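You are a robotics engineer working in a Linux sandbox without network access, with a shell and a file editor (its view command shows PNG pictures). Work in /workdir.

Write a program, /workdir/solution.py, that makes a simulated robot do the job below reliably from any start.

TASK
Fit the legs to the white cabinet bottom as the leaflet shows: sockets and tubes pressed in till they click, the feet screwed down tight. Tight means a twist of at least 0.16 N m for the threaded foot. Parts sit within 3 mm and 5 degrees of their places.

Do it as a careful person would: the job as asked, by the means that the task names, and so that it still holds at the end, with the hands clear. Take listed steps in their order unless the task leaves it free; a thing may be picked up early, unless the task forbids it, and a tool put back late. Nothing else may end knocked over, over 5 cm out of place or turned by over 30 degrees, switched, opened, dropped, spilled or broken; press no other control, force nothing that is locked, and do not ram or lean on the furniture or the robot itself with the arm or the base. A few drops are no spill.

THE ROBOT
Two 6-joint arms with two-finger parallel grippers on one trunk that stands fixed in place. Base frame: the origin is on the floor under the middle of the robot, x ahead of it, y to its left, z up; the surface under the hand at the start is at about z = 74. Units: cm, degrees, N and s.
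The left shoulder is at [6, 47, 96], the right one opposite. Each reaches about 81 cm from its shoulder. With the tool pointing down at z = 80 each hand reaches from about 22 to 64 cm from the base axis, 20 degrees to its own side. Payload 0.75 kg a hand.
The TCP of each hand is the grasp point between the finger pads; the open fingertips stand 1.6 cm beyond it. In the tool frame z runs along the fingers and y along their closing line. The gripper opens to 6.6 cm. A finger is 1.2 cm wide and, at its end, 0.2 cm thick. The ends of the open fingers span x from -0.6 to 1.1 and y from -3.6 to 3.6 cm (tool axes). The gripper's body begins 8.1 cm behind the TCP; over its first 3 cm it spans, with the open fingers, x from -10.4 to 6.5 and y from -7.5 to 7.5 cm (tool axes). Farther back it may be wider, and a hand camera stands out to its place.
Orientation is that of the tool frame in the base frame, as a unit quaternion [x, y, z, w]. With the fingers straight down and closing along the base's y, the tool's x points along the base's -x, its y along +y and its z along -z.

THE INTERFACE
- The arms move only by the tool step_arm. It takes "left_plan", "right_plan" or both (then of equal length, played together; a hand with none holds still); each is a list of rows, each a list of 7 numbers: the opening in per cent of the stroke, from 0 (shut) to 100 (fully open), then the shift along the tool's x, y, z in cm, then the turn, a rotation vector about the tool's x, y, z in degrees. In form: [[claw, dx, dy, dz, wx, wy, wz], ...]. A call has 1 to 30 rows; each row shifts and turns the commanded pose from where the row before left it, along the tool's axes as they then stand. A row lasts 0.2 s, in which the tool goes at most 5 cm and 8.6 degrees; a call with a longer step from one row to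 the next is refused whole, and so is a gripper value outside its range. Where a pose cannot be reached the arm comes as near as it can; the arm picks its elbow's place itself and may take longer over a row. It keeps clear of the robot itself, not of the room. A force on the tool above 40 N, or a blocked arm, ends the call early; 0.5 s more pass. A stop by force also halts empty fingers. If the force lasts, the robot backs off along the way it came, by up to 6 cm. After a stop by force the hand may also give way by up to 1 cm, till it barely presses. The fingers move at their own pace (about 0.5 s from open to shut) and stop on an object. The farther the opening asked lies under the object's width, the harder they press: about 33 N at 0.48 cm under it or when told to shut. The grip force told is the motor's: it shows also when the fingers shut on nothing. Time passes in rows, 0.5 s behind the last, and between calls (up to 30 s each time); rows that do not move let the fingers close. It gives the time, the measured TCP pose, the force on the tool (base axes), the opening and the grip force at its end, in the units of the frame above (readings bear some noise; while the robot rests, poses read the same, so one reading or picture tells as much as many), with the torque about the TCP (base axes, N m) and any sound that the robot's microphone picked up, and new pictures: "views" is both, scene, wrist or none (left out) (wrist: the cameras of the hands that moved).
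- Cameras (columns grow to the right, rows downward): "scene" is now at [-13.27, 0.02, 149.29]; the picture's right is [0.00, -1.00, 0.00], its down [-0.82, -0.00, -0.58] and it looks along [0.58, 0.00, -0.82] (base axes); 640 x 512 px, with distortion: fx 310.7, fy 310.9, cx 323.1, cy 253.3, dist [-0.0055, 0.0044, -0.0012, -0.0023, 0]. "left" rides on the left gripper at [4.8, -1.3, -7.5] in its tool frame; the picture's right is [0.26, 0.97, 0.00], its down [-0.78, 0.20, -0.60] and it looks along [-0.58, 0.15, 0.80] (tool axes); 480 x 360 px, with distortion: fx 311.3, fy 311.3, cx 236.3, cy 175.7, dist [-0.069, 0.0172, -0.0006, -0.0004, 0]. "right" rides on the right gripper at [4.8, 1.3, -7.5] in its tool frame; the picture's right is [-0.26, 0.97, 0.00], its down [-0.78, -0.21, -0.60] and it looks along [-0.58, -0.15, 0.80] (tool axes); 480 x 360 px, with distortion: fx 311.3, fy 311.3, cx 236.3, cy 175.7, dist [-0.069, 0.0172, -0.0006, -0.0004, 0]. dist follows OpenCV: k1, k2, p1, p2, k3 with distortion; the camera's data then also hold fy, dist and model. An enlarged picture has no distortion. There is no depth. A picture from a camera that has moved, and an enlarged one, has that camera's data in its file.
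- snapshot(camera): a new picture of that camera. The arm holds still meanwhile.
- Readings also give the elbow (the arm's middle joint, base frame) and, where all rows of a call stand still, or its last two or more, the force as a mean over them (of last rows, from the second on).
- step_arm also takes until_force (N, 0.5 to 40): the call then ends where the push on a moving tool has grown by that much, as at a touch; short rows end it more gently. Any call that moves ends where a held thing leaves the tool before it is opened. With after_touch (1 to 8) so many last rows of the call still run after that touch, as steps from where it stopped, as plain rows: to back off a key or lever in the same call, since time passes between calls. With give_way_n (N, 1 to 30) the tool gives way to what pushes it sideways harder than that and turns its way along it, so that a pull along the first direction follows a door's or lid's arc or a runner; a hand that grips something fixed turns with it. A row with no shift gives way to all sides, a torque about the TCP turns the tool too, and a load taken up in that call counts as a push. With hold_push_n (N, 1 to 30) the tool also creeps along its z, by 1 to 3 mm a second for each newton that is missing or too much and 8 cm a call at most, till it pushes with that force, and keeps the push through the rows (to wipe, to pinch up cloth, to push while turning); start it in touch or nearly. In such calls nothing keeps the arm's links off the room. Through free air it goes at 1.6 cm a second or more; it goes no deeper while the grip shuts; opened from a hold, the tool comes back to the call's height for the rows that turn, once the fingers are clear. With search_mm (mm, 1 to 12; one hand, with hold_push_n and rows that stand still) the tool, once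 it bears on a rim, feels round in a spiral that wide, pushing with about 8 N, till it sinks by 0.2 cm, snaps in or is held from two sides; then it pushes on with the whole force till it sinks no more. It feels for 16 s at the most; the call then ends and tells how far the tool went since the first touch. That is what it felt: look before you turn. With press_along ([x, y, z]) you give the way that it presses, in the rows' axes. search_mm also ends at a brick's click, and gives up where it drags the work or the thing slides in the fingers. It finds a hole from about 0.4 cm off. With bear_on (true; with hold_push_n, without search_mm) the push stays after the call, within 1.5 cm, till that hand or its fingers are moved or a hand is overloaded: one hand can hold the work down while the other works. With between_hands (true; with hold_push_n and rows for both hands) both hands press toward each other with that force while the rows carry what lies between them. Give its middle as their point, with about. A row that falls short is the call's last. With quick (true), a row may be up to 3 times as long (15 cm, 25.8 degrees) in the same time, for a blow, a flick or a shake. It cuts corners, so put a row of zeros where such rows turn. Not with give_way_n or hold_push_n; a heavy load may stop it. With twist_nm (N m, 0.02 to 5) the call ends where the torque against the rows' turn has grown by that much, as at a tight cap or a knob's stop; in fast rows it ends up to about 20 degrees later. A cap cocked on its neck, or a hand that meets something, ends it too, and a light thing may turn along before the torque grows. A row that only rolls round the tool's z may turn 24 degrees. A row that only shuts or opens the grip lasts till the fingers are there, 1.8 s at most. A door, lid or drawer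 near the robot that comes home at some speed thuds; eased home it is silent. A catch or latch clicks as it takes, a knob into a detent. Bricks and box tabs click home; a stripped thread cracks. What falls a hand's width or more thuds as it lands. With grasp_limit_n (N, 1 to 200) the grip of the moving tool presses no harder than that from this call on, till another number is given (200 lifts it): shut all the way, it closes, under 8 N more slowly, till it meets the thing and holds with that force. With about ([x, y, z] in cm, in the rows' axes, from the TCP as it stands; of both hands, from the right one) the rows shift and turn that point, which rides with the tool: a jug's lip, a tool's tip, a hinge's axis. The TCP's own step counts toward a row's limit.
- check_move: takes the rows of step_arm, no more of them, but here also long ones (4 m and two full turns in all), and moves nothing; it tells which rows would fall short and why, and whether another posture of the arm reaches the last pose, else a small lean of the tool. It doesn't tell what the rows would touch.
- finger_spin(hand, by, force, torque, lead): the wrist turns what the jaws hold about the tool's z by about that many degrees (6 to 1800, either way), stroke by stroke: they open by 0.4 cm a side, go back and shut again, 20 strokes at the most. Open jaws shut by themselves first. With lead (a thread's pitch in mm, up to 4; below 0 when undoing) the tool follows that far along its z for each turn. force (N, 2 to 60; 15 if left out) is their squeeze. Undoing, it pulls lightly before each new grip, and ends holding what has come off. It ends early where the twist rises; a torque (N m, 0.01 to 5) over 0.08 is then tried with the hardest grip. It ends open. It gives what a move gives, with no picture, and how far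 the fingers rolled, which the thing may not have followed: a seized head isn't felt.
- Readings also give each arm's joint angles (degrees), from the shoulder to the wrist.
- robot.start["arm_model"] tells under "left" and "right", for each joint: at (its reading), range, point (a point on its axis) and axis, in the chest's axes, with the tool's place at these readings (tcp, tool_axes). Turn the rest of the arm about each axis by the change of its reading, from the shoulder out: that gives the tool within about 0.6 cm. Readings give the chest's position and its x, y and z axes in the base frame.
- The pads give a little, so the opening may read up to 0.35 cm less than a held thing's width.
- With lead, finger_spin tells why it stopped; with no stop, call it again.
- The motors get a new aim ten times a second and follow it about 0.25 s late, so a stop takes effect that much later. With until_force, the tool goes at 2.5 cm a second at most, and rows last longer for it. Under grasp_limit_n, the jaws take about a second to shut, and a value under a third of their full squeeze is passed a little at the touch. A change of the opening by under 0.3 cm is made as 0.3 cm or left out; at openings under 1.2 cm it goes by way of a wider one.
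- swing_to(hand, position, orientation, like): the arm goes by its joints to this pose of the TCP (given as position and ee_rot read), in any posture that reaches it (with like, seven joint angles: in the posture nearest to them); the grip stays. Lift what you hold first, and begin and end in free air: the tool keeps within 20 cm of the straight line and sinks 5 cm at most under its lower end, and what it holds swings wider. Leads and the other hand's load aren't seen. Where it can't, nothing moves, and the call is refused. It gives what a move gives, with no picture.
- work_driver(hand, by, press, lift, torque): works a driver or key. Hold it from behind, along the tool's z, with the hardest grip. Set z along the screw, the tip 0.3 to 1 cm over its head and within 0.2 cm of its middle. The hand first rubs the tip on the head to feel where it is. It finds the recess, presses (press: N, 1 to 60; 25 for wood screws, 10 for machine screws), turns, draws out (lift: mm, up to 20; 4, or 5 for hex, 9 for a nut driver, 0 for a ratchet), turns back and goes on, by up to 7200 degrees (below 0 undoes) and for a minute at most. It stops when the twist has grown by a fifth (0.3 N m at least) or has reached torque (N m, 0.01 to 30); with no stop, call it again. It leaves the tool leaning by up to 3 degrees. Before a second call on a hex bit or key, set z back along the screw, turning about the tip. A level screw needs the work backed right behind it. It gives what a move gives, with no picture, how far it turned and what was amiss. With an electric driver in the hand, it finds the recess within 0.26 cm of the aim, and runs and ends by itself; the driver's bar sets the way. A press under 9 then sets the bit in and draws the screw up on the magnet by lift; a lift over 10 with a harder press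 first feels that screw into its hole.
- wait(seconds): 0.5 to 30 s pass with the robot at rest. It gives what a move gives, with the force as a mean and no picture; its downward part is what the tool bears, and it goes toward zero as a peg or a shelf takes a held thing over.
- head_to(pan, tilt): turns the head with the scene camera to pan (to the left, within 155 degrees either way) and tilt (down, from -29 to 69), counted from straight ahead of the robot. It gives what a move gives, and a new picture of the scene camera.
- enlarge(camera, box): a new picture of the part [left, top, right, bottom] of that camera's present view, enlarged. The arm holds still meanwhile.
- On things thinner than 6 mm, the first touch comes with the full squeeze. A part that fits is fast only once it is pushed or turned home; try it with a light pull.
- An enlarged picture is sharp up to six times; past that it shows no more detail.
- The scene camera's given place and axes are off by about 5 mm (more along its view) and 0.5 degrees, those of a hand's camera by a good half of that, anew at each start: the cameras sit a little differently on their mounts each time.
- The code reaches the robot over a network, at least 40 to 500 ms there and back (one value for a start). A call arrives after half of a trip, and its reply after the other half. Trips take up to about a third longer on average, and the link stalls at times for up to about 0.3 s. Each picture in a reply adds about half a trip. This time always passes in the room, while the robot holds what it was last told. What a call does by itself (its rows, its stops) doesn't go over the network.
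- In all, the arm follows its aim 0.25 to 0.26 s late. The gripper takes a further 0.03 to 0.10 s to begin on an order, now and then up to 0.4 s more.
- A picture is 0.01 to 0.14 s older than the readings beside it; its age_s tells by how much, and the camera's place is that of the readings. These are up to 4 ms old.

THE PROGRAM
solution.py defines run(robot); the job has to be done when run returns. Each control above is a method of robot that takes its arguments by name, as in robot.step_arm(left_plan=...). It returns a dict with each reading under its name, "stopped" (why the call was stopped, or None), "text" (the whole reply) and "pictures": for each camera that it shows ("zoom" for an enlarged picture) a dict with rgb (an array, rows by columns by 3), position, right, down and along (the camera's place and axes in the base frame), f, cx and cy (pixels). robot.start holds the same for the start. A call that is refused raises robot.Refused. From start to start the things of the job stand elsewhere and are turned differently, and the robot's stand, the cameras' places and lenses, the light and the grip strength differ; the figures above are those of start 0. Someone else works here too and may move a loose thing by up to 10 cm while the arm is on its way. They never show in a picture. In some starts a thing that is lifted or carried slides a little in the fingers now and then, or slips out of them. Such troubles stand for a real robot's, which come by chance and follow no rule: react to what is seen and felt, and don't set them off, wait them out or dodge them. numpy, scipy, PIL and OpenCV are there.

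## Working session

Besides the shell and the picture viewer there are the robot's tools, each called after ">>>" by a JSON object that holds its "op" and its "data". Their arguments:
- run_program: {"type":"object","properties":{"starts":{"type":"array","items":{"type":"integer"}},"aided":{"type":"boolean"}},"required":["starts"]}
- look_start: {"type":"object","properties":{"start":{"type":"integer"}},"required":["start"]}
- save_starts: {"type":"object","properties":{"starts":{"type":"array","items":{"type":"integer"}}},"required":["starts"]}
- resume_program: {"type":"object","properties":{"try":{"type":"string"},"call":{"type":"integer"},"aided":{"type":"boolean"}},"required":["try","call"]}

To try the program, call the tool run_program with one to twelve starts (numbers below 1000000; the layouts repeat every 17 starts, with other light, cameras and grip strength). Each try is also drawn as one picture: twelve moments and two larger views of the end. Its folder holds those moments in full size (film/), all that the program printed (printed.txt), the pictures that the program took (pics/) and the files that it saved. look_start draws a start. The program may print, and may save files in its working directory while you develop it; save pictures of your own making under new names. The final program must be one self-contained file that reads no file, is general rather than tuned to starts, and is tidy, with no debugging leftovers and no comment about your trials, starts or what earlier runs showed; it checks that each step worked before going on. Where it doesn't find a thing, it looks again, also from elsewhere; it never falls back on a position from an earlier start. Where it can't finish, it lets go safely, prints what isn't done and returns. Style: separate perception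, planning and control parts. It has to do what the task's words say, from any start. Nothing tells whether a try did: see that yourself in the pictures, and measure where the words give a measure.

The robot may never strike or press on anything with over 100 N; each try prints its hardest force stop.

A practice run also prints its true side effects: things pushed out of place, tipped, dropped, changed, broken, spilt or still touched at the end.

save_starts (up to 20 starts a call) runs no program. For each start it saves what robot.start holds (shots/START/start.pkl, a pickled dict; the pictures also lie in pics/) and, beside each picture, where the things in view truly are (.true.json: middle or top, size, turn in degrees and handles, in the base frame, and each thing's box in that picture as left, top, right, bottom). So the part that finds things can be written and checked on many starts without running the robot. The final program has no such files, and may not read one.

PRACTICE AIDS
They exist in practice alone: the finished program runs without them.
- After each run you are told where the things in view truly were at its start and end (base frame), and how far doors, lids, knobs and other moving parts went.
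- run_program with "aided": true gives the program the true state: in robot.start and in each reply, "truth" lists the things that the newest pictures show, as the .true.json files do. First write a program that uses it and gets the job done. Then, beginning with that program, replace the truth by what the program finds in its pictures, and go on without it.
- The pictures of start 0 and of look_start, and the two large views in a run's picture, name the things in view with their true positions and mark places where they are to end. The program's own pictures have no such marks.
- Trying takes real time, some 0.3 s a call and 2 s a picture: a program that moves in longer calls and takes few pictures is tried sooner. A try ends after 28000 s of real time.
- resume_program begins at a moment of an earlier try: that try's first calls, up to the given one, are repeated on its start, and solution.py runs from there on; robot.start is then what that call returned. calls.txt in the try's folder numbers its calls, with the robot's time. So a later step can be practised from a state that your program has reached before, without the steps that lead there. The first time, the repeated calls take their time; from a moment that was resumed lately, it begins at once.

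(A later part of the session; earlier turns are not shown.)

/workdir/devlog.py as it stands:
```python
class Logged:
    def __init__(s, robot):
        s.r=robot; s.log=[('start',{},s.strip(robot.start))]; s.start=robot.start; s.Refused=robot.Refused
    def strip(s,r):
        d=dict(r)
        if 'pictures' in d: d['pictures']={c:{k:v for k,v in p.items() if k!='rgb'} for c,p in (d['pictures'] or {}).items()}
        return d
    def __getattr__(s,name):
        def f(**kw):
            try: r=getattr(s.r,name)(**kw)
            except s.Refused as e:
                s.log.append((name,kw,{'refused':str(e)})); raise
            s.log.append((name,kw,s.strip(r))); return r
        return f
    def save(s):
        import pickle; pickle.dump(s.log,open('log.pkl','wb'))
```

```bash
cd /workdir && awk '$1>=575 && $1<=712' runs/025_start32/dev.txt | grep -v "down \[\|press " | cut -c1-130; grep -B14 -A8 "not in its place" runs/025_start32/dev.txt | cut -c1-150
```

```text
 576    942    held 0.59 gap 4.83 moved [ 0.01  0.   -0.01  0.05  0.07  0.04]
 576    942    panel 0.75 moved [-0.01  0.01 -0.01 -0.   -0.02 -0.02]
 579    946    near [0.2  0.29 1.65]
 580    948    probe [0.22 0.23 1.59] F [-1.7 -1.3  9.3]
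 582    950    held 0.59 gap 4.83 moved [-0.    0.    0.    0.05 -0.06  0.04]
 582    950    panel 0.75 moved [-0.01  0.03  0.    0.01  0.01 -0.01]
 588    957    near [-0.25  0.08  1.54]
 589    958    probe [-0.08  0.15  1.47] F [-11.3 -12.2   6.5]
 591    960    held 0.58 gap 4.83 moved [ 0.07 -0.   -0.04  0.29  1.35  0.31]
 591    960    panel 0.76 moved [-0.17  0.12  0.01  0.02  0.02  0.33]
 600    969    near [ 0.08 -0.33  1.73]
 601    971    probe [ 0.15 -0.08  1.61] F [ 6.5  5.  15.1]
 602    972 ## the foot did not go in
 606    978    held 0.60 gap 4.83 moved [-0.04 -0.01 -0.   -0.79 -1.45 -0.69]
 608    981    put [ 0.21  0.04  0.31  0.28 -0.14 -0.35] F [-3.9 -2.6 10.9]
 617    991    slab 1.69 moved [ 0.03  0.03  0.06 -0.12  0.16 -0.04]
 617    991 foot at [ 44.16 -12.16  77.31] tilt 0 to (9.0, -7.8) by right cost 2.1
 619   1005    part 0.63 at [ 43.92 -12.17  77.63] tilt 14 off [-0.24 -0.01  0.32]
 619   1005    pick cost 2.5 lean 7 roll [0. 0. 0.] opening 6.6
 621   1010    at grasp [-0.08  0.03  0.03  0.13 -0.02  0.13] F [-9.2 -7.8  2.3]
 624   1014    held 0.61 gap 4.9 moved [ 0.13  0.04  0.4  -0.2   6.99 -0.16]
 627   1018    held 0.66 gap 4.86 moved [ 0.07 -0.01 -0.08 -3.2   8.1  -0.68]
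 627   1018    panel 0.70 moved [-0.03 -0.05 -0.04 -0.02 -0.09  0.02]
 627   1018 ## the foot cannot be put in as it is held
 630   1023    held 0.61 gap 4.86 moved [-0.02  0.01 -0.   -0.74 -1.13 -0.14]
 632   1026    put [ 0.14  0.03  0.04  0.18 -0.08 -0.2 ] F [1.8 1.4 8.5]
 641   1038    slab 1.70 moved [ 0.03  0.05  0.05  0.02  0.09 -0.02]
 641   1038 foot at [40.2  -3.88 77.32] tilt 1 to (9.0, -7.8) by right cost 3.4
 643   1050    part 0.65 at [39.9  -4.   77.61] tilt 21 off [-0.3  -0.12  0.29]
 643   1050    pick cost 3.7 lean 20 roll [0. 0. 0.] opening 6.6
 647   1057    part 0.65 at [40.19 -3.95 77.36] tilt 0 off [ 0.29  0.06 -0.26]
 647   1057    pick cost 4.6 lean 20 roll [0. 0. 0.] opening 6.6
 651   1063    part 0.66 at [39.96 -3.99 77.53] tilt 16 off [-0.23 -0.05  0.18]
 651   1063    pick cost 4.0 lean 18 roll [0. 0. 0.] opening 6.6
 655   1070    part 0.66 at [40.14 -3.93 77.39] tilt 0 off [ 0.18  0.06 -0.15]
 655   1070    pick cost 4.2 lean 20 roll [0. 0. 0.] opening 6.6
 659   1076    part 0.66 at [39.94 -3.97 77.55] tilt 16 off [-0.2  -0.03  0.16]
 659   1076    pick cost 4.0 lean 20 roll [0. 0. 0.] opening 6.6
 659   1076 ## no grasp was found for the foot
 664   1084    slab 1.70 moved [ 0.  0.  0.  0.  0. -0.]
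 667   1097    panel 0.73 moved [ 0.02 -0.04  0.   -0.11 -0.08 -0.01]
 667   1097    height 0.69 miss [-0.06 -0.   -0.07] tilt 0.9 upright True
 669   1100    at grasp [ 0.01  0.14  0.12  0.01 -0.16 -0.26] F [2.8 1.6 4.6]
 670   1101    goal [-1.   7.5  0.  -0.  -0.  -8. ]
 671   1104    slide [ 0.33 -0.4  -0.04 -0.68  0.16 -1.19] F [ -7.6 -13.3   2. ]
 673   1106    panel 0.71 moved [ 0.01  0.05 -0.   -0.16  0.11 -0.35]
 681   1116    slab 1.77 moved [ 0.    0.02  0.05  0.28 -0.05 -0.  ]
 681   1116 foot at [41.09  3.14 77.33] tilt 1 to (9.0, -7.8) by left cost 1.3
 684   1132    part 0.67 at [41.05  3.1  77.38] tilt 0 off [-0.04 -0.04  0.05]
 684   1132    pick cost 1.4 lean 10 roll [0. 0. 0.] opening 6.6
 686   1136    at grasp [-0.03  0.03 -0.11  0.23 -0.22 -0.11] F [ 3.5 -3.   3.5]
 689   1140    held 0.71 gap 4.83 moved [-0.04  0.02 -0.11  0.15 -0.61 -0.06]
 693   1147    held 0.72 gap 4.83 moved [ 0.   -0.    0.01  0.2   0.06 -0.09]
 693   1147    panel 0.70 moved [-0.   -0.01  0.04  0.08  0.09  0.48]
 693   1147    place (9.0, -7.8) cost 1.2
 695   1149    held 0.73 gap 4.83 moved [ 0.   -0.   -0.   -0.03  0.02  0.01]
 695   1149    panel 0.73 moved [-0.05  0.01 -0.   -0.    0.03 -0.1 ]
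 699   1153    near [0.02 0.19 1.37]
 700   1154    probe [0.03 0.08 1.1 ] F [ 9.3 -7.1 11.5]
 700   1154    in [0.03 0.08 1.1 ] F [ 9.3 -7.1 11.5]
 701   1155    panel 0.74 moved [ 0.03  0.09  0.    0.01 -0.    0.05]
 706   1164    panel 0.69 moved [-0.16  0.02  0.05 -0.01 -0.03  1.31]
 706   1164    height 0.68 miss [ 0.01 -0.1   1.12] tilt 1.0 upright True
 709   1173    turn 0 miss [-0.05  0.35 -0.91  0.8   0.57  0.04] torque [-0.04 -0.25  0.11] F [-14.6  13.2  -0.2]
 710   1175    turn 20 miss [-0.03  0.36 -0.93  0.87  0.38  0.33] torque [-0.15 -0.34  0.15] F [-20.1  15.   -1.2]
 710   1175    stroke 125 total 125
 908   1626    height 0.69 miss [0.02 0.01 0.54] tilt 0.4 upright True
 911   1635    turn 0 miss [-0.1  -0.   -0.36  0.38  0.35  0.43] torque [0.11 0.09 0.01] F [-4.3  6.6 -3.4]
 912   1639    turn 20 miss [-0.1   0.04 -0.34  0.17  0.04  0.08] torque [-0.17 -0.23  0.05] F [ 4.5 -6.2 -7.3]
 913   1643    turn 40 miss [-0.16  0.09 -0.31  0.2   0.28  0.25] torque [0.4  0.15 0.01] F [  7.2 -11.7  -1.7]
 914   1644    turn 60 miss [-0.11  0.15 -0.3   0.34  0.13  0.3 ] torque [0.08 0.19 0.11] F [ 0.3 -3.9 -8.2]
 914   1644    stroke 305 total 915
 918   1655    panel 0.83 moved [-0.06  0.08  0.02  0.    0.01 -0.07]
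 918   1655    height 0.70 miss [ 0.03 -0.    0.19] tilt 0.4 upright True
 921   1664    turn 0 miss [-0.15  0.04 -0.38  0.52  0.54  0.25] torque [-0.15 -0.33  0.03] F [-9.2 12.3 -2.3]
 922   1671    turn 20 miss [-0.04  0.05 -0.34  0.19  0.07  1.57] torque [0.22 0.15 0.34] F [  7.8 -12.5  -1.6]
 922   1671    stroke 200 total 1115
 925   1679    panel 0.67 moved [ 0.03  0.03  0.    0.    0.02 -0.15]
 925   1679    height 0.58 miss [ 0.15 -0.04  0.14] tilt 1.4 upright False
 926   1680    part 0.70 at [32.69  4.9  84.27] tilt 0 off [-0.01  0.33 -1.52]
 927   1683 ## the foot is not in its place
 932   1689    slab 1.81 moved [-0.04  0.2   0.05 -0.17 -0.12 -0.51]
 934   1698    panel 0.67 moved [-0.06  0.3  -0.06 -0.05  0.04 -0.76]
 934   1698    height 0.64 miss [-0.21  0.   -0.04] tilt 1.8 upright True
 937   1705    ! None stopped in row 3 (left hand): the torque grew by the amount asked; the commanded pose is now the measured one
 937   1705    turn 0 miss [ 0.06  0.48 -0.11  0.26 -0.33 89.65] torque [ 0.05  0.12 -0.19] F [ 1.8 -2.3  0.9]
 937   1705    stroke 10 total 40
 941   1709    panel 0.65 moved [-0.02  0.    0.03  0.02  0.01  0.03]
 941   1709    height 0.69 miss [-0.24  0.02 -0.04] tilt 0.9 upright True
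```

```bash
cd /workdir; ls; wc -l src/*; cat build.py
```

```text
V.pkl
an1.py
an10.py
an11.py
an2.py
an3.py
an4.py
an5.py
an6.py
an7.py
an8.py
an9.py
body_hf.pkl
build.py
cal1.pkl
cal1.py
cal2.py
cals.pkl
dev.py
devhead.py
devlog.py
dims.py
dims2.py
e1.py
ed.py
exp
exphead.py
fm.py
fr1.py
jumps.py
kick.py
kin.py
lay.py
lay2.py
mk.py
mont.py
o1.txt
o2.txt
old
ov.py
pics
runs
scan.py
shots
show.py
solution.py
src
st1.py
st2.py
start0
t.py
t2.py
t2x.py
t3.py
t4.py
tr.py
tt.py
v
x1.py
x2.py
   164 src/00_base.py
   118 src/10_shape.py
   212 src/15_things.py
    50 src/17_hand.py
   187 src/20_fit.py
    43 src/30_calib.py
   172 src/35_scene.py
   119 src/36_parts.py
   135 src/38_wrist.py
   157 src/39_eyes.py
   418 src/40_plan.py
   151 src/50_arm.py
   364 src/60_moves.py
   249 src/70_job.py
  2539 total
"""python3 build.py            : the plain solution.py from src/
python3 build.py dev N [files] : with logging, giving up after N setbacks"""
import glob,sys
parts=[open(f).read() for f in sorted(glob.glob('/workdir/src/[0-9]*.py'))]
text='\n\n\n'.join(p.strip('\n') for p in parts)+'\n'
if len(sys.argv)>1:
    text+=f'\nMAX_SETBACKS={sys.argv[2]}\n'+open('/workdir/devlog.py').read()+'\n'+''.join(open(f).read()+'\n' for f in sys.argv[3:])+open('/workdir/devhead.py').read()
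else:
    text=''.join(l for l in text.splitlines(True) if not l.rstrip().endswith('#DEV'))
open('/workdir/solution.py','w').write(text)
```

```bash
cd /workdir; cat src/70_job.py
```

```text
# ======================================================================================
# Control: the job
# ======================================================================================


class Job:
    """Decides what is to be done next, and keeps count of what is done."""

    def __init__(self, robot):
        self.robot = robot
        self.arms = [Arm(robot, name) for name in ("left", "right")]
        self.eyes = Eyes(robot)
        self.world = self.planner = self.fitter = None

    def attempt(self, step, *arguments):
        """Whether the step went through without a setback."""
        try:
            step(*arguments)
        except (Setback, self.robot.Refused) as why:
            print(why)
            setback()  #DEV
            return False
        return True

    # ---- getting ready

    def prepare(self):
        """Finds the things and calibrates the arms; False if that does not work."""
        for arm in self.arms:
            arm.follow([PARKED], pace=1.3)
            arm.anchor()
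        self.world = self.eyes.first_look()
        if self.world is None:
            return False
        self.planner = Planner(self.world, self.arms)
        self.fitter = Fitter(self.eyes, self.planner)
        return all(any(self.attempt(self.calibrate, arm) for _ in range(4)) for arm in self.arms)

    def calibrate(self, arm):
        before = self.world.slabs
        arm.cal.forget()
        for q in self.planner.viewpoints(arm, 9):
            self.fitter.travel(arm, q)
            self.eyes.calibrate(arm)
        self.fitter.park(arm)
        self.eyes.survey()
        say(arm.name, "cal", arm.cal.x)  #DEV
        if any(length(a.middle - b.middle) > 0.3 for a, b in zip(before, self.world.slabs)):
            raise Setback(f"things were moved while the {arm.name} hand looked round")
        if len(arm.cal.views) < 6:
            raise Setback(f"the {arm.name} hand saw too little")

    # ---- bringing parts

    def stands_in(self, site, kind):
        """Whether a closer look shows such a part in this open site; it is then the pending one."""
        if self.fitter.look_into(site, kind):
            self.world.pending = site
        return self.world.pending is not None

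    def search(self, kind):
        """Looks for a part that the scene camera does not show: in the open sites, then all over the table."""
        world = self.world
        if any(self.stands_in(site, kind) or world.loose(kind) for site in world.open_sites(kind)):
            return
        self.eyes.doubted.clear()
        for arm in self.arms:
            self.clear_hands()
            for q in self.planner.patrol(arm):
                self.fitter.travel(arm, q, STROKE)
                self.eyes.scan(arm)
                if world.loose(kind):
                    self.clear_hands()
                    return self.bring(kind)
        raise Setback(f"no loose {kind.name} is seen")

    def next_site(self, kind):
        """The far sites come first, so that no leg stands in the way; but the very first is a near one."""
        world, sites = self.world, self.world.open_sites(kind)
        if kind is SOCKET and len(sites) == len(SITES):
            return min(sites, key=lambda site: self.planner.route(world.loose(kind), site).pick.cost
                       + self.planner.reach(world.panel.pose, site).min() / 5)
        if kind is FOOT and len(sites) > 1:
            sites.remove(self.planner.last_foot()[0])
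        return max(sites, key=lambda site: self.planner.reach(world.panel.pose, site).min())

    def urgent(self, kind):
        """The loose parts that would be harder to get at later."""
        world = self.world
        if kind is TUBE:
            return [p for p in world.loose(kind) if world.panel.distance(p.middle) < 6]
        if kind is FOOT and world.missing(kind) > 1:
            last = self.planner.last_foot()[1]
            return [p for p in world.loose(kind) if p is not last]
        return []

    def next_route(self, kind, site):
        """What lies on the site comes first, then what was set down for a new grasp, then what is urgent."""
        world, planner = self.world, self.planner
        in_the_way = world.near(site, 5.5)[:1]
        if in_the_way:
            return planner.route(in_the_way, site if in_the_way[0].kind is kind else None)
        staged = [p for p in world.loose(kind) if world.staged and length(p.middle - world.staged.middle) < 2]
        for parts in (staged, self.urgent(kind)):
            if parts and (route := planner.route(parts, site)).pick.cost < 45:
                return route
        return planner.route(world.loose(kind), site)

    def bring(self, kind):
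        """Takes one part one step nearer to its place."""
        world, fitter = self.world, self.fitter
        site = self.next_site(kind)
        if any(p.kind is kind and p.tilt < 10 for p in world.near(site, 1.5)):
            if self.stands_in(site, kind) or not world.loose(kind):
                return
            self.clear_hands()
        route = self.next_route(kind, site)
        pick = route.pick
        say(f"{kind.name} at {pick.thing.middle} tilt {pick.thing.tilt:.0f} to {site} by {pick.arm.name} cost {pick.cost:.1f}")  #DEV
        if not np.isfinite(pick.cost):
            raise Setback(f"no {kind.name} can be brought to its place")
        arm = fitter.pick_up(route)
        place = self.planner.best_place(arm, arm.load.kind, arm.load.pose, route.targets)
        if place.target and place.target.site:
            place = fitter.sight_site(arm, place.target)
        if not np.isfinite(place.cost):
            raise Setback(f"the {kind.name} cannot be put in as it is held")
        say(f"   place {place.target.site or place.pose[:3, 3]} cost {place.cost:.1f}")  #DEV
        if place.target.site is None:
            return fitter.put_down(arm, place)
        for hand in self.arms:
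            hand.clicked = False
        fitter.insert(arm, place)
        world.pending, arm.load = site, None
        slanted = lean(arm.tool) > max(25, lean(self.planner.top_hold(kind, site).tool) + 10)
        if kind is FOOT or (slanted and not arm.clicked):
            fitter.let_go(arm, place.opening)
            self.fasten(kind)
        else:
            self.press_home(arm, place.opening)

    # ---- making them fast

    def note_fast(self):
        world = self.world
        kind = world.next_kind(world.pending)
        world.legs[world.pending].append(kind)
        world.pending = None
        print(f"{kind.name} {len(SITES) - world.missing(kind)} is fast")

    def press_home(self, arm, opening, seated=False):
        """Presses the pending part in. One that is seen to be seated and stands a full push needs no new click."""
        world, site = self.world, self.world.pending
        kind, tool = world.next_kind(site), arm.tool
        hardest = self.fitter.press(arm, site)
        if not (arm.clicked or (seated and hardest > 32)):
            self.planner.failed.append(tool)
            self.fitter.let_go(arm, opening)
            raise Setback(f"the {kind.name} did not click")
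        self.note_fast()
        if kind is SOCKET and world.missing(kind) == len(SITES) - 1:
            self.fitter.slide_panel(arm, site, self.planner.working_place)
        self.fitter.let_go(arm, opening)
        picture = arm.look(); self.eyes.panel(arm, picture, site), self.eyes.height(arm, picture, site, kind)  #DEV

    def fasten(self, kind):
        """Makes the pending part fast."""
        site = self.world.pending
        if kind is FOOT:
            self.fitter.screw(site)
            self.note_fast()
        else:
            pick = self.fitter.take_hold(site, kind)
            height = pick.thing.pose[2, 3] - self.world.seat(site, kind)[2, 3]
            self.press_home(pick.arm, pick.opening, seated=height < 0.1)

    def review(self):
        """After something was heard to come off: strikes out the parts that are no longer in their places."""
        self.world.pending = None
        for site, kinds in self.world.legs.items():
            while kinds and not self.fitter.look_into(site, kinds[-1]):
                print(f"a {kinds.pop().name} has come off")
        for arm in self.arms:
            arm.popped = False

    def handles(self):
        """The parts by which the panel can be held, each with its site."""
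        return [(kinds[-1], site) for site, kinds in self.world.legs.items()
                if kinds and FOOT not in kinds and site != self.world.pending]

    def shift_panel(self, place, *arguments):
        """Slides the panel to where `place` tells."""
        kind, site = min(self.handles(), key=lambda handle: self.planner.top_hold(*handle).cost)
        pick = self.fitter.take_hold(site, kind)
        self.fitter.slide_panel(pick.arm, site, lambda arm: place(arm, *arguments))
        self.fitter.let_go(pick.arm, pick.opening)

    # ---- the whole

    def clear_hand(self, arm):
        """Sets down what the hand holds, and takes it away from the table."""
        if arm.load:
            kind = arm.load.kind
            stages = self.planner.stages(kind, [], False) + self.planner.stages(kind, [], True)
            place = self.planner.best_place(arm, kind, arm.load.pose, stages)
            if place.target:
                self.fitter.put_down(arm, place)
        if arm.opening == 0 and arm.gap > 1:
            self.fitter.let_go(arm, min(arm.gap + 1.5, STROKE))
        self.fitter.park(arm)

    def clear_hands(self):
        for arm in self.arms:
            any(self.attempt(self.clear_hand, arm) for _ in range(3))

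    def choices(self, stuck):
        """The steps that may come next, in order of preference: each with its arguments and how often to try it."""
        world, planner = self.world, self.planner
        if any(arm.popped for arm in self.arms):
            yield (self.review,), 4
        kind = next((kind for kind in KINDS if world.missing(kind)), None)
        last = kind is FOOT and world.missing(kind) == 1
        if self.handles() and stuck and not last:
            yield (self.shift_panel, planner.working_place, kind), 3
        if self.handles() and length(world.panel.middle - (world.home if last else world.bench)[:3, 3]) > 3:
            yield (self.shift_panel, planner.home_place if last else planner.working_place), 4
        if world.pending:
            yield (self.fasten, world.next_kind(world.pending)), 12
        elif kind:
            yield ((self.bring, kind), 30) if world.loose(kind) else ((self.search, kind), 5)

    def work(self):
        """Takes step after step, with a new look at the table after each, till nothing is left to try."""
        tried, setbacks = Counter(), 0
        while step := next((step for step, most in self.choices(setbacks > 2) if tried[step] < most), None):
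            tried[step] += 1
            setbacks = 0 if self.attempt(*step) else setbacks + 1
            self.clear_hands()
            self.eyes.survey()


def run(robot):
    job = Job(robot)
    if not job.prepare():
        print("not done: no part is fitted, since the cabinet bottom could not be made out")
        return
    job.work()
    missing = [f"{job.world.missing(kind)} x {kind.name}" for kind in KINDS if job.world.missing(kind)]
    print("not done: " + ", ".join(missing) if missing else "all four legs are fitted")
```

```bash
cd /workdir; cat src/40_plan.py
```

```text
# ======================================================================================
# Planning
# ======================================================================================

AZIMUTHS = np.arange(0, 360, 15)
PITCHES = np.array([0] + [sign * pitch for pitch in (10, 20, 30, 45, 60, 75, 90, 105, 120, 135) for sign in (-1, 1)])
BACK_OFF = 5.5          # from a grasp, along the fingers
LIFT = 3.5
HOVER = 2.5             # over a site, while the camera looks at it
CAGE = 3.3              # the opening with which the fingertips roll a lying tube
SWEEP_STEP = 5          # degrees between the tool poses of a screwing stroke
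STAGE_COST = 7.0
ROLL_COST = 3.0


def pinch(height, azimuth, pitch):
    """The tool's pose, in a part's frame, when it holds the part at this height on its axis."""
    return shift(0, 0, height) @ turn("z", azimuth) @ turn("y", 180 - np.asarray(pitch)) @ shift(-PINCH)


def backed(tool, distance=BACK_OFF):
    return tool @ shift(0, 0, -distance)


def lean(tool):
    return angle(tool[..., :3, 2], -UP)


def aligned(T, thing):
    """The pose T, turned about its axis as the part is now, so far as the part's shape allows."""
    M = inverse(T) @ thing.pose
    about = np.degrees(np.arctan2(M[1, 0] - M[0, 1], M[0, 0] + M[1, 1]))
    return T @ turn("z", about if thing.kind.round else 180 * round(about / 180))


def openings(kind):
    return min(kind.width + 1.8, STROKE), kind.width + 0.8


def crowding(gap):
    return np.where(gap > -0.35, excess(-gap, -0.55, 0.24), np.inf)


def strain(arm, tools):
    """How ill each of these tool poses suits the arm; infinite where it is out of reach."""
    q = arm.cal.joints(tools)
    bend = q[..., 2] - arm.kin.crook
    inside = np.all((q > arm.kin.low + 5) & (q < arm.kin.high - (5, 1.5, 5, 8, 4, 5)), -1)
    cost = excess(-bend, -38, 15) + excess(-q[..., 4], -38, 13) + excess(np.abs(q[..., 3]), 20, 55)
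    gap = room(tools, np.vstack([BODY, (0, 0, 0, 4)]), ROBOT, -np.inf, within=1.5)
    cost = cost + excess(np.abs(q[..., 5]), 150, 20) + excess(-gap, -1.5, 1.0)
    return np.where(inside & (bend > 14) & (q[..., 4] > 14) & (gap > 0), cost, np.inf)


def blindness(arm, tools, point):
    """The cost of this point's lying beyond the top of the hand camera's picture."""
    seen = apply(inverse(tools @ arm.cal.mount()), [point])[..., 0, :]
    above = np.degrees(np.arctan2(-seen[..., 1], seen[..., 2]))
    return np.where(above < 46, excess(above, 32, 5), np.inf)


@cache
def grasps(kind):
    """The ways to pinch a kind of part, by height, pitch and azimuth, and how poor each is."""
    tools = np.array([pinch(height, AZIMUTHS, PITCHES[:, None]) for height in kind.holds])
    others = [Thing(Shape(kind.shape.solids[1:]), np.eye(4))]
    gap = np.minimum(room(tools, hand_balls(kind.width), others, -np.inf) + 0.3,
                     room(tools, BODY, [part(kind, np.eye(4))], -np.inf))
    shallow = 1.2 * np.arange(len(kind.holds))[:, None, None]
    return tools, np.where(gap > 0.3, crowding(gap), np.inf) + shallow + (PITCHES[:, None] / 55) ** 2


@dataclass(eq=False)
class Target:
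    """A pose in which to leave a part, the turns about its axis that do as well, and the cost of what remains."""
    pose: np.ndarray
    turns: np.ndarray
    site: tuple = None
    remainder: float = 0.0


@dataclass
class Pick:
    """A grasp of a part, which may first have to be rolled aside."""
    cost: float
    arm: object
    thing: Thing
    roll: np.ndarray
    grasp: np.ndarray
    opening: float

    @property
    def tool(self):
        return shift(self.roll) @ self.thing.pose @ self.grasp


@dataclass
class Place:
    cost: float
    target: Target
    pose: np.ndarray
    opening: float


@dataclass
class Route:
    """The first pick of a part, where it may be left, and for each arm and grasp the cost of going on."""
    pick: Pick
    targets: list
    onward: dict


class Planner:
    """Chooses hands, grasps, places and ways."""

    def __init__(self, world, arms):
        self.world, self.arms = world, arms
        self.failed = []        # tool poses at which something did not work

    # ---- grasping and placing

    def handling(self, tools, kind, things, lift=LIFT, wanted=True):
        """For each arm, the cost of having the hand at each of these poses round a part; and the best opening."""
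        costs = {arm: np.full(tools.shape[:-2], np.inf) for arm in self.arms}
        some = wanted & (lean(tools) < 85)
        for arm, cost in costs.items():
            T = tools[some]
            cost[some] = strain(arm, T) + 0.2 * (strain(arm, backed(T)) + strain(arm, shift(0, 0, lift) @ T))
        some = np.isfinite(np.min(list(costs.values()), axis=0))
        crowd, opening = np.full((2,) + some.shape, np.inf), np.array(openings(kind))
        for k in (0, 1):
            way = np.array([backed(tools[some], d) for d in (0, 2, BACK_OFF)])
            crowd[k][some] = crowding(room(way, hand_balls(opening[k]), things, within=0.6).min(0)) + 1.5 * k
            some &= crowd[0] > 1.5
        grazing = angle(tools[..., :3, :3] @ (-0.55, 0, 0.83), -UP)
        common = crowd.min(0) + (lean(tools) / 45) ** 2 + excess(grazing, 45, 22)
        return {arm: cost + common for arm, cost in costs.items()}, opening[crowd.argmin(0)]

    def leaving(self, tools, kind, target, things, wanted=True, lift=LIFT):
        """The same, for leaving a part at a target."""
        if target.site is None:
            return self.handling(tools, kind, things, lift, wanted)
        costs, opening = self.handling(tools, kind, things, lift + kind.entry, wanted & (lean(tools) < kind.slant))
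        extra = 8 * (lean(tools) / kind.slant) ** 2 + self.distrust(tools)
        site = target.pose[:3, 3] - (kind.seat + kind.entry) * UP
        return {arm: cost + extra + blindness(arm, tools, site) for arm, cost in costs.items()}, opening

    def distrust(self, tools):
        """The cost of being like a tool pose at which something did not work."""
        return sum(8 * np.exp(-(length(tools[..., :3, 3] - tool[:3, 3]) / 3) ** 2 - (turning(tool, tools) / 25) ** 2)
                   for tool in self.failed)

    def eased(self, thing, things):
        """How far to roll a lying tube from what flanks it, so that the fingers get round it."""
        if thing.kind is not TUBE or abs(thing.tilt - 90) > 10:
            return np.zeros(3)
        steps = np.arange(-2, 2.1, 0.25)
        rolls = steps[:, None] * unit(np.cross(thing.pose[:3, 2], UP))
        axis = apply(thing.pose, np.linspace(0.3, 7.7, 8)[:, None] * UP) + rolls[:, None]
        gaps = np.min([t.distance(axis) for t in things] + [self.world.table.inside(axis) - 2], axis=(0, 2))
        return rolls[np.argmax(gaps.clip(max=3.2) - 0.1 * np.abs(steps))]

    def best_pick(self, parts, onward, near=None):
        """The cheapest grasp of one of these parts; with `near`, one that is little turned from that tool pose."""
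        picks = []
        for thing in parts:
            grips, own = grasps(thing.kind)
            things = self.world.things(thing)
            eased = self.eased(thing, things)
            for roll in [0 * eased] + [eased] * bool(eased.any()):
                tools = shift(roll) @ thing.pose @ grips
                wanted = np.isfinite(own + np.min(list(onward.values()), axis=0))
                costs, opening = self.handling(tools, thing.kind, things, wanted=wanted)
                extra = own + self.distrust(tools) + ROLL_COST * roll.any()
                extra = extra + (0 if near is None else turning(near, tools) / 25)
                for arm in onward:
                    cost = costs[arm] + extra + onward[arm]
                    k = np.unravel_index(np.argmin(cost), cost.shape)
                    picks.append(Pick(cost[k], arm, thing, roll, grips[k], opening[k]))
        return min(picks, key=lambda pick: pick.cost)

    def straddle(self, arm, tube):
        """The tool's pose with its fingertips on the shoulders of a lying tube."""
        tools = shift(tube.middle) @ turn("z", heading(tube.pose[:3, 2]) + np.array([[0], [180]]))
        tools = (tools @ turn("y", np.arange(130, 231, 10)) @ shift(-PINCH)).reshape(-1, 4, 4)
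        tools[:, 2, 3] += tube.middle[2] + 0.85 - apply(tools, hand_balls(CAGE)[:, :3])[..., 2].min(1)
        gaps = room(shift(0, 0, 0.4) @ tools, hand_balls(CAGE), self.world.things(tube))
        cost = strain(arm, tools) + crowding(gaps) + (lean(tools) / 30) ** 2 + turning(arm.tool, tools) / 90
        return tools[np.argmin(cost)] if np.isfinite(cost.min()) else None

    def spots(self, parts, count):
        """Free level places, on the table or the panel, on which to set one of these parts down."""
        world = self.world
        grid = np.array([(x, y, TABLE) for x in np.arange(24, 62, 2.0) for y in np.arange(-44, 45, 2.0)])
        grid[world.panel.covers(grid, -4), 2] += PANEL_THICKNESS
        others = [t for t in world.things(*parts[:len(parts) == 1]) if t is not world.panel]
        gap = np.min([t.distance(grid + UP) for t in others] + [world.table.inside(grid) - 2]
                     + [length(grid - apply(world.panel.pose, (*site, 0))) - 2.5 for site in SITES]
                     + [np.where(grid[:, 2] > TABLE, 9, world.panel.distance(grid + UP))], axis=0)
        reach = np.array([length((grid - arm.kin.shoulder)[:, :2]) for arm in self.arms])
        cost = np.where(gap > 4.5, excess(reach.max(0), 50, 8) + excess(-gap, -8, 2.5), np.inf)
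        found = []
        while len(found) < count and np.isfinite(cost.min()):
            found.append(grid[np.argmin(cost)])
            cost = cost + 30 * np.exp(-(length(grid - found[-1]) / 8) ** 2)
            cost[np.all(grid == found[-1], 1)] = np.inf
        return found

    def stages(self, kind, parts, lying):
        """Targets at which to set a part down for a new grasp."""
        attitudes = [turn("z", yaw) @ turn("x", kind.lying) for yaw in range(0, 360, 30)] if lying else [np.eye(4)]
        turns = AZIMUTHS if kind.round or not lying else np.array([0, 180])
        found = []
        for spot in self.spots(parts, 4 if lying else 8):
            for attitude in attitudes:
                T = kind.at(spot, attitude).pose
                found.append(Target(shift(0, 0, spot[2] - part(kind, T).corners[:, 2].min()) @ T, turns))
        return found

    def site_target(self, kind, site):
        return Target(self.world.seat(site, kind), AZIMUTHS if kind.round else np.array([0, 180]), site)

    def route(self, parts, site=None):
        """How to begin to bring one of these parts to this site, or else out of the way."""
        kind, things = parts[0].kind, self.world.things(*parts)
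        grips, own = grasps(kind)
        onward, targets = {arm: np.full(own.shape, np.inf) for arm in self.arms}, []
        for stops in range(3):
            fresh = self.stages(kind, parts, lying=stops == 2) if stops else [self.site_target(kind, site)][:bool(site)]
            before = dict(onward)
            for target in fresh:
                costs = self.leaving(target.pose @ grips, kind, target, things, np.isfinite(own))[0]
                if stops and site:
                    target.remainder = STAGE_COST + min((costs[arm] + own + before[arm]).min() for arm in self.arms)
                for arm, cost in costs.items():
                    turned = np.min([np.roll(cost, -int(a) // 15, -1) for a in target.turns], axis=0)
                    onward[arm] = np.minimum(onward[arm], turned + target.remainder)
            targets += [target for target in fresh if np.isfinite(target.remainder)]
            pick = self.best_pick(parts, onward)
            if pick.cost < (stops + 1) * (STAGE_COST + 3):
                break
        return Route(pick, targets, onward)

    def best_place(self, arm, kind, held, targets):
        """Where the arm is to leave the part that lies so in its hand."""
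        places = [Place(np.inf, None, None, STROKE)]
        for target in targets:
            poses = target.pose @ turn("z", np.arange(0, 360, 5) if len(target.turns) > 2 else target.turns)
            tools = poses @ inverse(held)
            costs, opening = self.leaving(tools, kind, target, self.world.things(), lift=HOVER)
            cost = costs[arm] + target.remainder + np.nan_to_num(np.abs(arm.cal.joints(tools) - arm.q)[:, 5]) / 400
            k = np.argmin(cost)
            places.append(Place(cost[k], target, poses[k], opening[k]))
        return min(places, key=lambda place: place.cost)

    def top_hold(self, kind, site):
        """The most upright grasp of the part that stands at this site."""
        thing, (grips, own) = part(kind, self.world.seat(site, kind)), grasps(kind)
        others = [t for t in self.world.things() if t.kind is not kind or length(t.middle - thing.middle) > 2]
        tools = thing.pose @ grips
        costs, opening = self.leaving(tools, kind, self.site_target(kind, site), others)
        costs = {arm: cost + own for arm, cost in costs.items()}
        arm = min(self.arms, key=lambda arm: costs[arm].min())
        k = np.unravel_index(np.argmin(costs[arm]), own.shape)
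        return Pick(costs[arm][k], arm, thing, np.zeros(3), grips[k], opening[k])

    def strokes(self, foot):
        """The arm and the longest clockwise sweep of tool poses, in the foot's frame, for screwing it down."""
        azimuths, best = np.arange(720, 0, -SWEEP_STEP), (-np.inf, None, None)
        things = self.world.things()
        for arm, pitch in itertools.product(self.arms, (0, -8, 8, -16, 16, -25, 25, -35, 35)):
            tools = pinch(FOOT.holds[0], azimuths, pitch)
            poses = foot @ tools
            cost = strain(arm, poses) + 0.1 * strain(arm, shift(0, 0, 2) @ poses)
            cost += crowding(room(poses, hand_balls(STROKE), things))
            good = np.isfinite(cost) & (np.abs(np.diff(arm.cal.joints(poses), axis=0, prepend=np.nan)).max(1) < 25)
            for first, last in np.flatnonzero(np.diff(np.r_[0, good, 0])).reshape(-1, 2):
                merit = min(SWEEP_STEP * (last - first), 300) / 25 - abs(pitch) / 4 - np.median(cost[first:last])
                if last - first > 8 and merit > best[0]:
                    spare = max(last - first - 61, 0) // 2
                    best = (merit, arm, tools[first + spare:last - spare])
        return best[1:]

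    # ---- ways through the air

    @staticmethod
    def raised(arm, q, height):
        """Postures that take the tool up to this height, drawing it in where the arm is too short."""
        T = arm.cal.tool(q)
        path = [q]
        for rise in np.arange(1.5, height - T[2, 3] + 1.5, 1.5):
            wrist = T[:3, 3] - arm.kin.hand * T[:3, 2] + rise * UP - arm.kin.shoulder
            span = max(length(wrist - rise * UP), 57.0)
            inward = max(length(wrist[:2]) - np.sqrt(span ** 2 - wrist[2] ** 2), 0)
            step = arm.cal.joints(shift(*(-inward * unit(wrist[:2])), rise) @ T)
            if not (np.abs(step - path[-1]).max() < 25 and 10 < step[4] < arm.kin.high[4] - 2):
                step = path[-1] - (0, 1.8, 0, 0, 0, 0)
            path.append(step)
        return path

    def way(self, arm, goal, balls):
        """The lowest way to this posture on which the hand and its load keep clear: up, across and down."""
        things, best = self.world.things() + ROBOT, (-np.inf, None)
        for height in (0, 84, 87, 90, 93, 96, 100, 105, 110):
            up, down = self.raised(arm, arm.q, height), self.raised(arm, goal, height)[::-1]
            across = np.linspace(up[-1], down[0], int(np.abs(up[-1] - down[0]).max() / 2) + 2)
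            tools = arm.cal.tool(np.vstack([up, across, down]))
            gaps = room(tools, balls, things)
            travel = np.r_[0, np.cumsum(length(np.diff(apply(tools, balls[::9, :3]), axis=0)).max(1))]
            wanted = np.minimum(gaps[0] + 0.2 * travel, gaps[-1] + 0.2 * (travel[-1] - travel)).clip(max=2.6)
            margin = (gaps - wanted).min()
            if margin > best[0]:
                best = (margin, [leg[1:] for leg in (up, across, down) if len(leg) > 1])
            if margin > -0.3:
                break
        return best[1]

    def beside(self, arm, tool):
        """The tool pose drawn back from where the camera looks, so that the load does not hide what is under it."""
        balls = np.vstack([hand_balls(arm.gap), np.c_[arm.load.corners, np.zeros(len(arm.load.corners))]])
        away = unit((tool @ arm.cal.mount() - tool @ arm.load.pose)[:3, 3] * (1, 1, 0))
        for distance in (3.0, 2.0, 1.0):
            shifted = shift(-distance * away) @ tool
            if strain(arm, shifted) < strain(arm, tool) + 4 and room(shifted, balls, self.world.things()) > 1.2:
                return shifted
        return tool

    def aside(self, arm):
        """A posture over the table in which the arm does not hide the panel from the scene camera."""
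        spot = np.array([38.0, np.sign(arm.kin.shoulder[1]) * 38, 97.0])
        return np.r_[arm.cal.joints(shift(spot) @ turn("y", 180))[:5], arm.q[5]]

    def outlooks(self, arm, point, height):
        """Tool poses at this height from which the hand's camera looks at the point, the most upright first."""
        found = []
        for (about_x, about_y), yaw in itertools.product(
                ((0, 0), (0, -8), (0, 18), (22, 12), (-22, 12), (0, 36)), range(0, 360, 30)):
            tool = shift(0, 0, height) @ turn("z", yaw) @ turn("y", 180 + about_y) @ turn("x", about_x)
            eye, ray = (tool @ arm.cal.mount())[:3, [3, 2]].T
            tool = shift(point - eye + ray * (eye[2] - point[2]) / ray[2]) @ tool
            if strain(arm, tool) < 2.5 and room(tool, hand_balls(STROKE), self.world.things(), within=7) > 6:
                found.append(tool)
        return found

    def patrol(self, arm):
        """Postures in which the hand's camera looks, as steeply as may be, over this arm's side of the table."""
        side, postures = np.sign(arm.kin.shoulder[1]), []
        for x, y in ((38, 5), (60, 5), (60, 28), (60, 50), (38, 50), (38, 28)):
            tools = self.outlooks(arm, np.array([x, side * y, TABLE]), 98)
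            if tools:
                postures.append(arm.cal.joints(min(tools, key=lambda T: lean(T @ arm.cal.mount()) + 5 * strain(arm, T))))
        return postures

    def viewpoints(self, arm, count):
        """Postures, as unlike as may be, in which the hand's camera looks at the panel or the nearer board."""
        world = self.world
        slabs = [world.panel] + sorted(world.boards, key=lambda b: length(b.middle - arm.kin.shoulder))[:1]
        postures = arm.cal.joints(np.array([tool for s in slabs for tool in self.outlooks(arm, s.middle, 95)]))
        chosen = [postures[0]]
        while len(chosen) < count:
            apart = length((postures[:, None] - chosen) / (20, 25, 35, 20, 25, 90)).min(1)
            chosen.append(postures[np.argmax(apart)])
        return chosen[:1] + sorted(chosen[1:], key=lambda q: q[5] * np.sign(-chosen[0][5]))

    # ---- the panel's place

    def reach(self, panel, site):
        point = apply(panel, (*site, 0))
        return np.array([length((point - arm.kin.shoulder)[..., :2]) for arm in self.arms])

    def can_slide(self, arm, d):
        """Whether the hand that holds the panel can slide it by x, y and a turn."""
        world = self.world
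        rim = np.array([a + t * np.subtract(b, a) for a, b in outline(14, 12, -0.6) for t in np.arange(0, 1, 0.04)])
        way = np.array([world.panel.moved(t * level(d)).pose for t in np.linspace(0, 1, 12)])
        tools = way @ inverse(world.panel.pose) @ arm.tool
        others = world.boards + world.leaflet + [p for p in world.parts if not world.panel.covers(p.middle)]
        for thing in others:
            gaps = room(way, np.c_[rim, np.zeros(len(rim))], [thing], -np.inf)
            if gaps.min() < min(gaps[0], 1.0) - 0.25 or gaps[-1] < min(gaps[0], 2.5 if thing.kind else 1.0) - 0.25:
                return False
        return np.isfinite(strain(arm, tools)).all() and room(tools[1:], hand_balls(STROKE), others).min() > 0.5

    def working_place(self, arm, pressing=None):
        """Where to slide the panel so that its sites are in easy reach and there is room round the loose parts,
        above all round those of the pressing kind."""
        world, options = self.world, []
        beside = [p for p in world.parts if not world.panel.covers(p.middle)]
        middles = np.reshape([p.middle for p in beside], (-1, 3))
        weights = np.array([6 if p.kind is pressing else 1 for p in beside])
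        for d in itertools.product(np.arange(6, -17, -1.0), np.arange(-9, 10, 1.5), (0, -8, 8)):
            end = world.panel.moved(level(d))
            reaches = np.array([self.reach(end.pose, site) for site in SITES])
            sites = apply(end.pose, [(*site, 0) for site in SITES])
            if world.table.inside(sites).min() > 3 and sites[:, 0].min() > 25:
                options.append((excess(reaches.min(1), 51, 3).sum() + 0.3 * excess(reaches.max(1), 55, 6).sum()
                                + excess(-sites[:, 0], -31, 3).sum() + weights @ excess(-end.distance(middles), -6.5, 3)
                                + 0.08 * length(np.array(d[:2])) + 0.1 * abs(d[2]), d))
        d = next((d for _, d in sorted(options) if self.can_slide(arm, d)), np.zeros(3))
        return world.panel.moved(level(d)).pose

    def home_place(self, arm):
        """The nearest to its first place that the panel can be pushed."""
        back = offset(self.world.panel.pose, self.world.home)[[0, 1, 5]]
        misses = itertools.product(np.arange(-3, 1.1, 0.5), np.arange(-3, 3.1, 0.5), (0, -5, 5, -10, 10))
        misses = sorted(misses, key=lambda m: np.hypot(m[0] + 1, m[1]) + 0.15 * abs(m[2]))
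        d = next((back + m for m in misses if self.can_slide(arm, back + m)), np.zeros(3))
        return self.world.panel.moved(level(d)).pose

    def last_foot(self):
        """The site and the foot that are best left till the panel is back home."""
        world, options = self.world, []
        for site in world.open_sites(FOOT):
            legs = {other: KINDS[:2] if other == site else KINDS for other in SITES}
            later = Planner(replace(world, panel=Thing(PANEL, shift(-1, 0, 0) @ world.home), legs=legs), self.arms)
            pick = later.route(world.loose(FOOT), site).pick
            options.append((min(pick.cost, 60) + excess(self.reach(world.home, site).min(), 50, 2.5), site, pick.thing))
        return min(options, key=lambda option: option[0])[1:]
```

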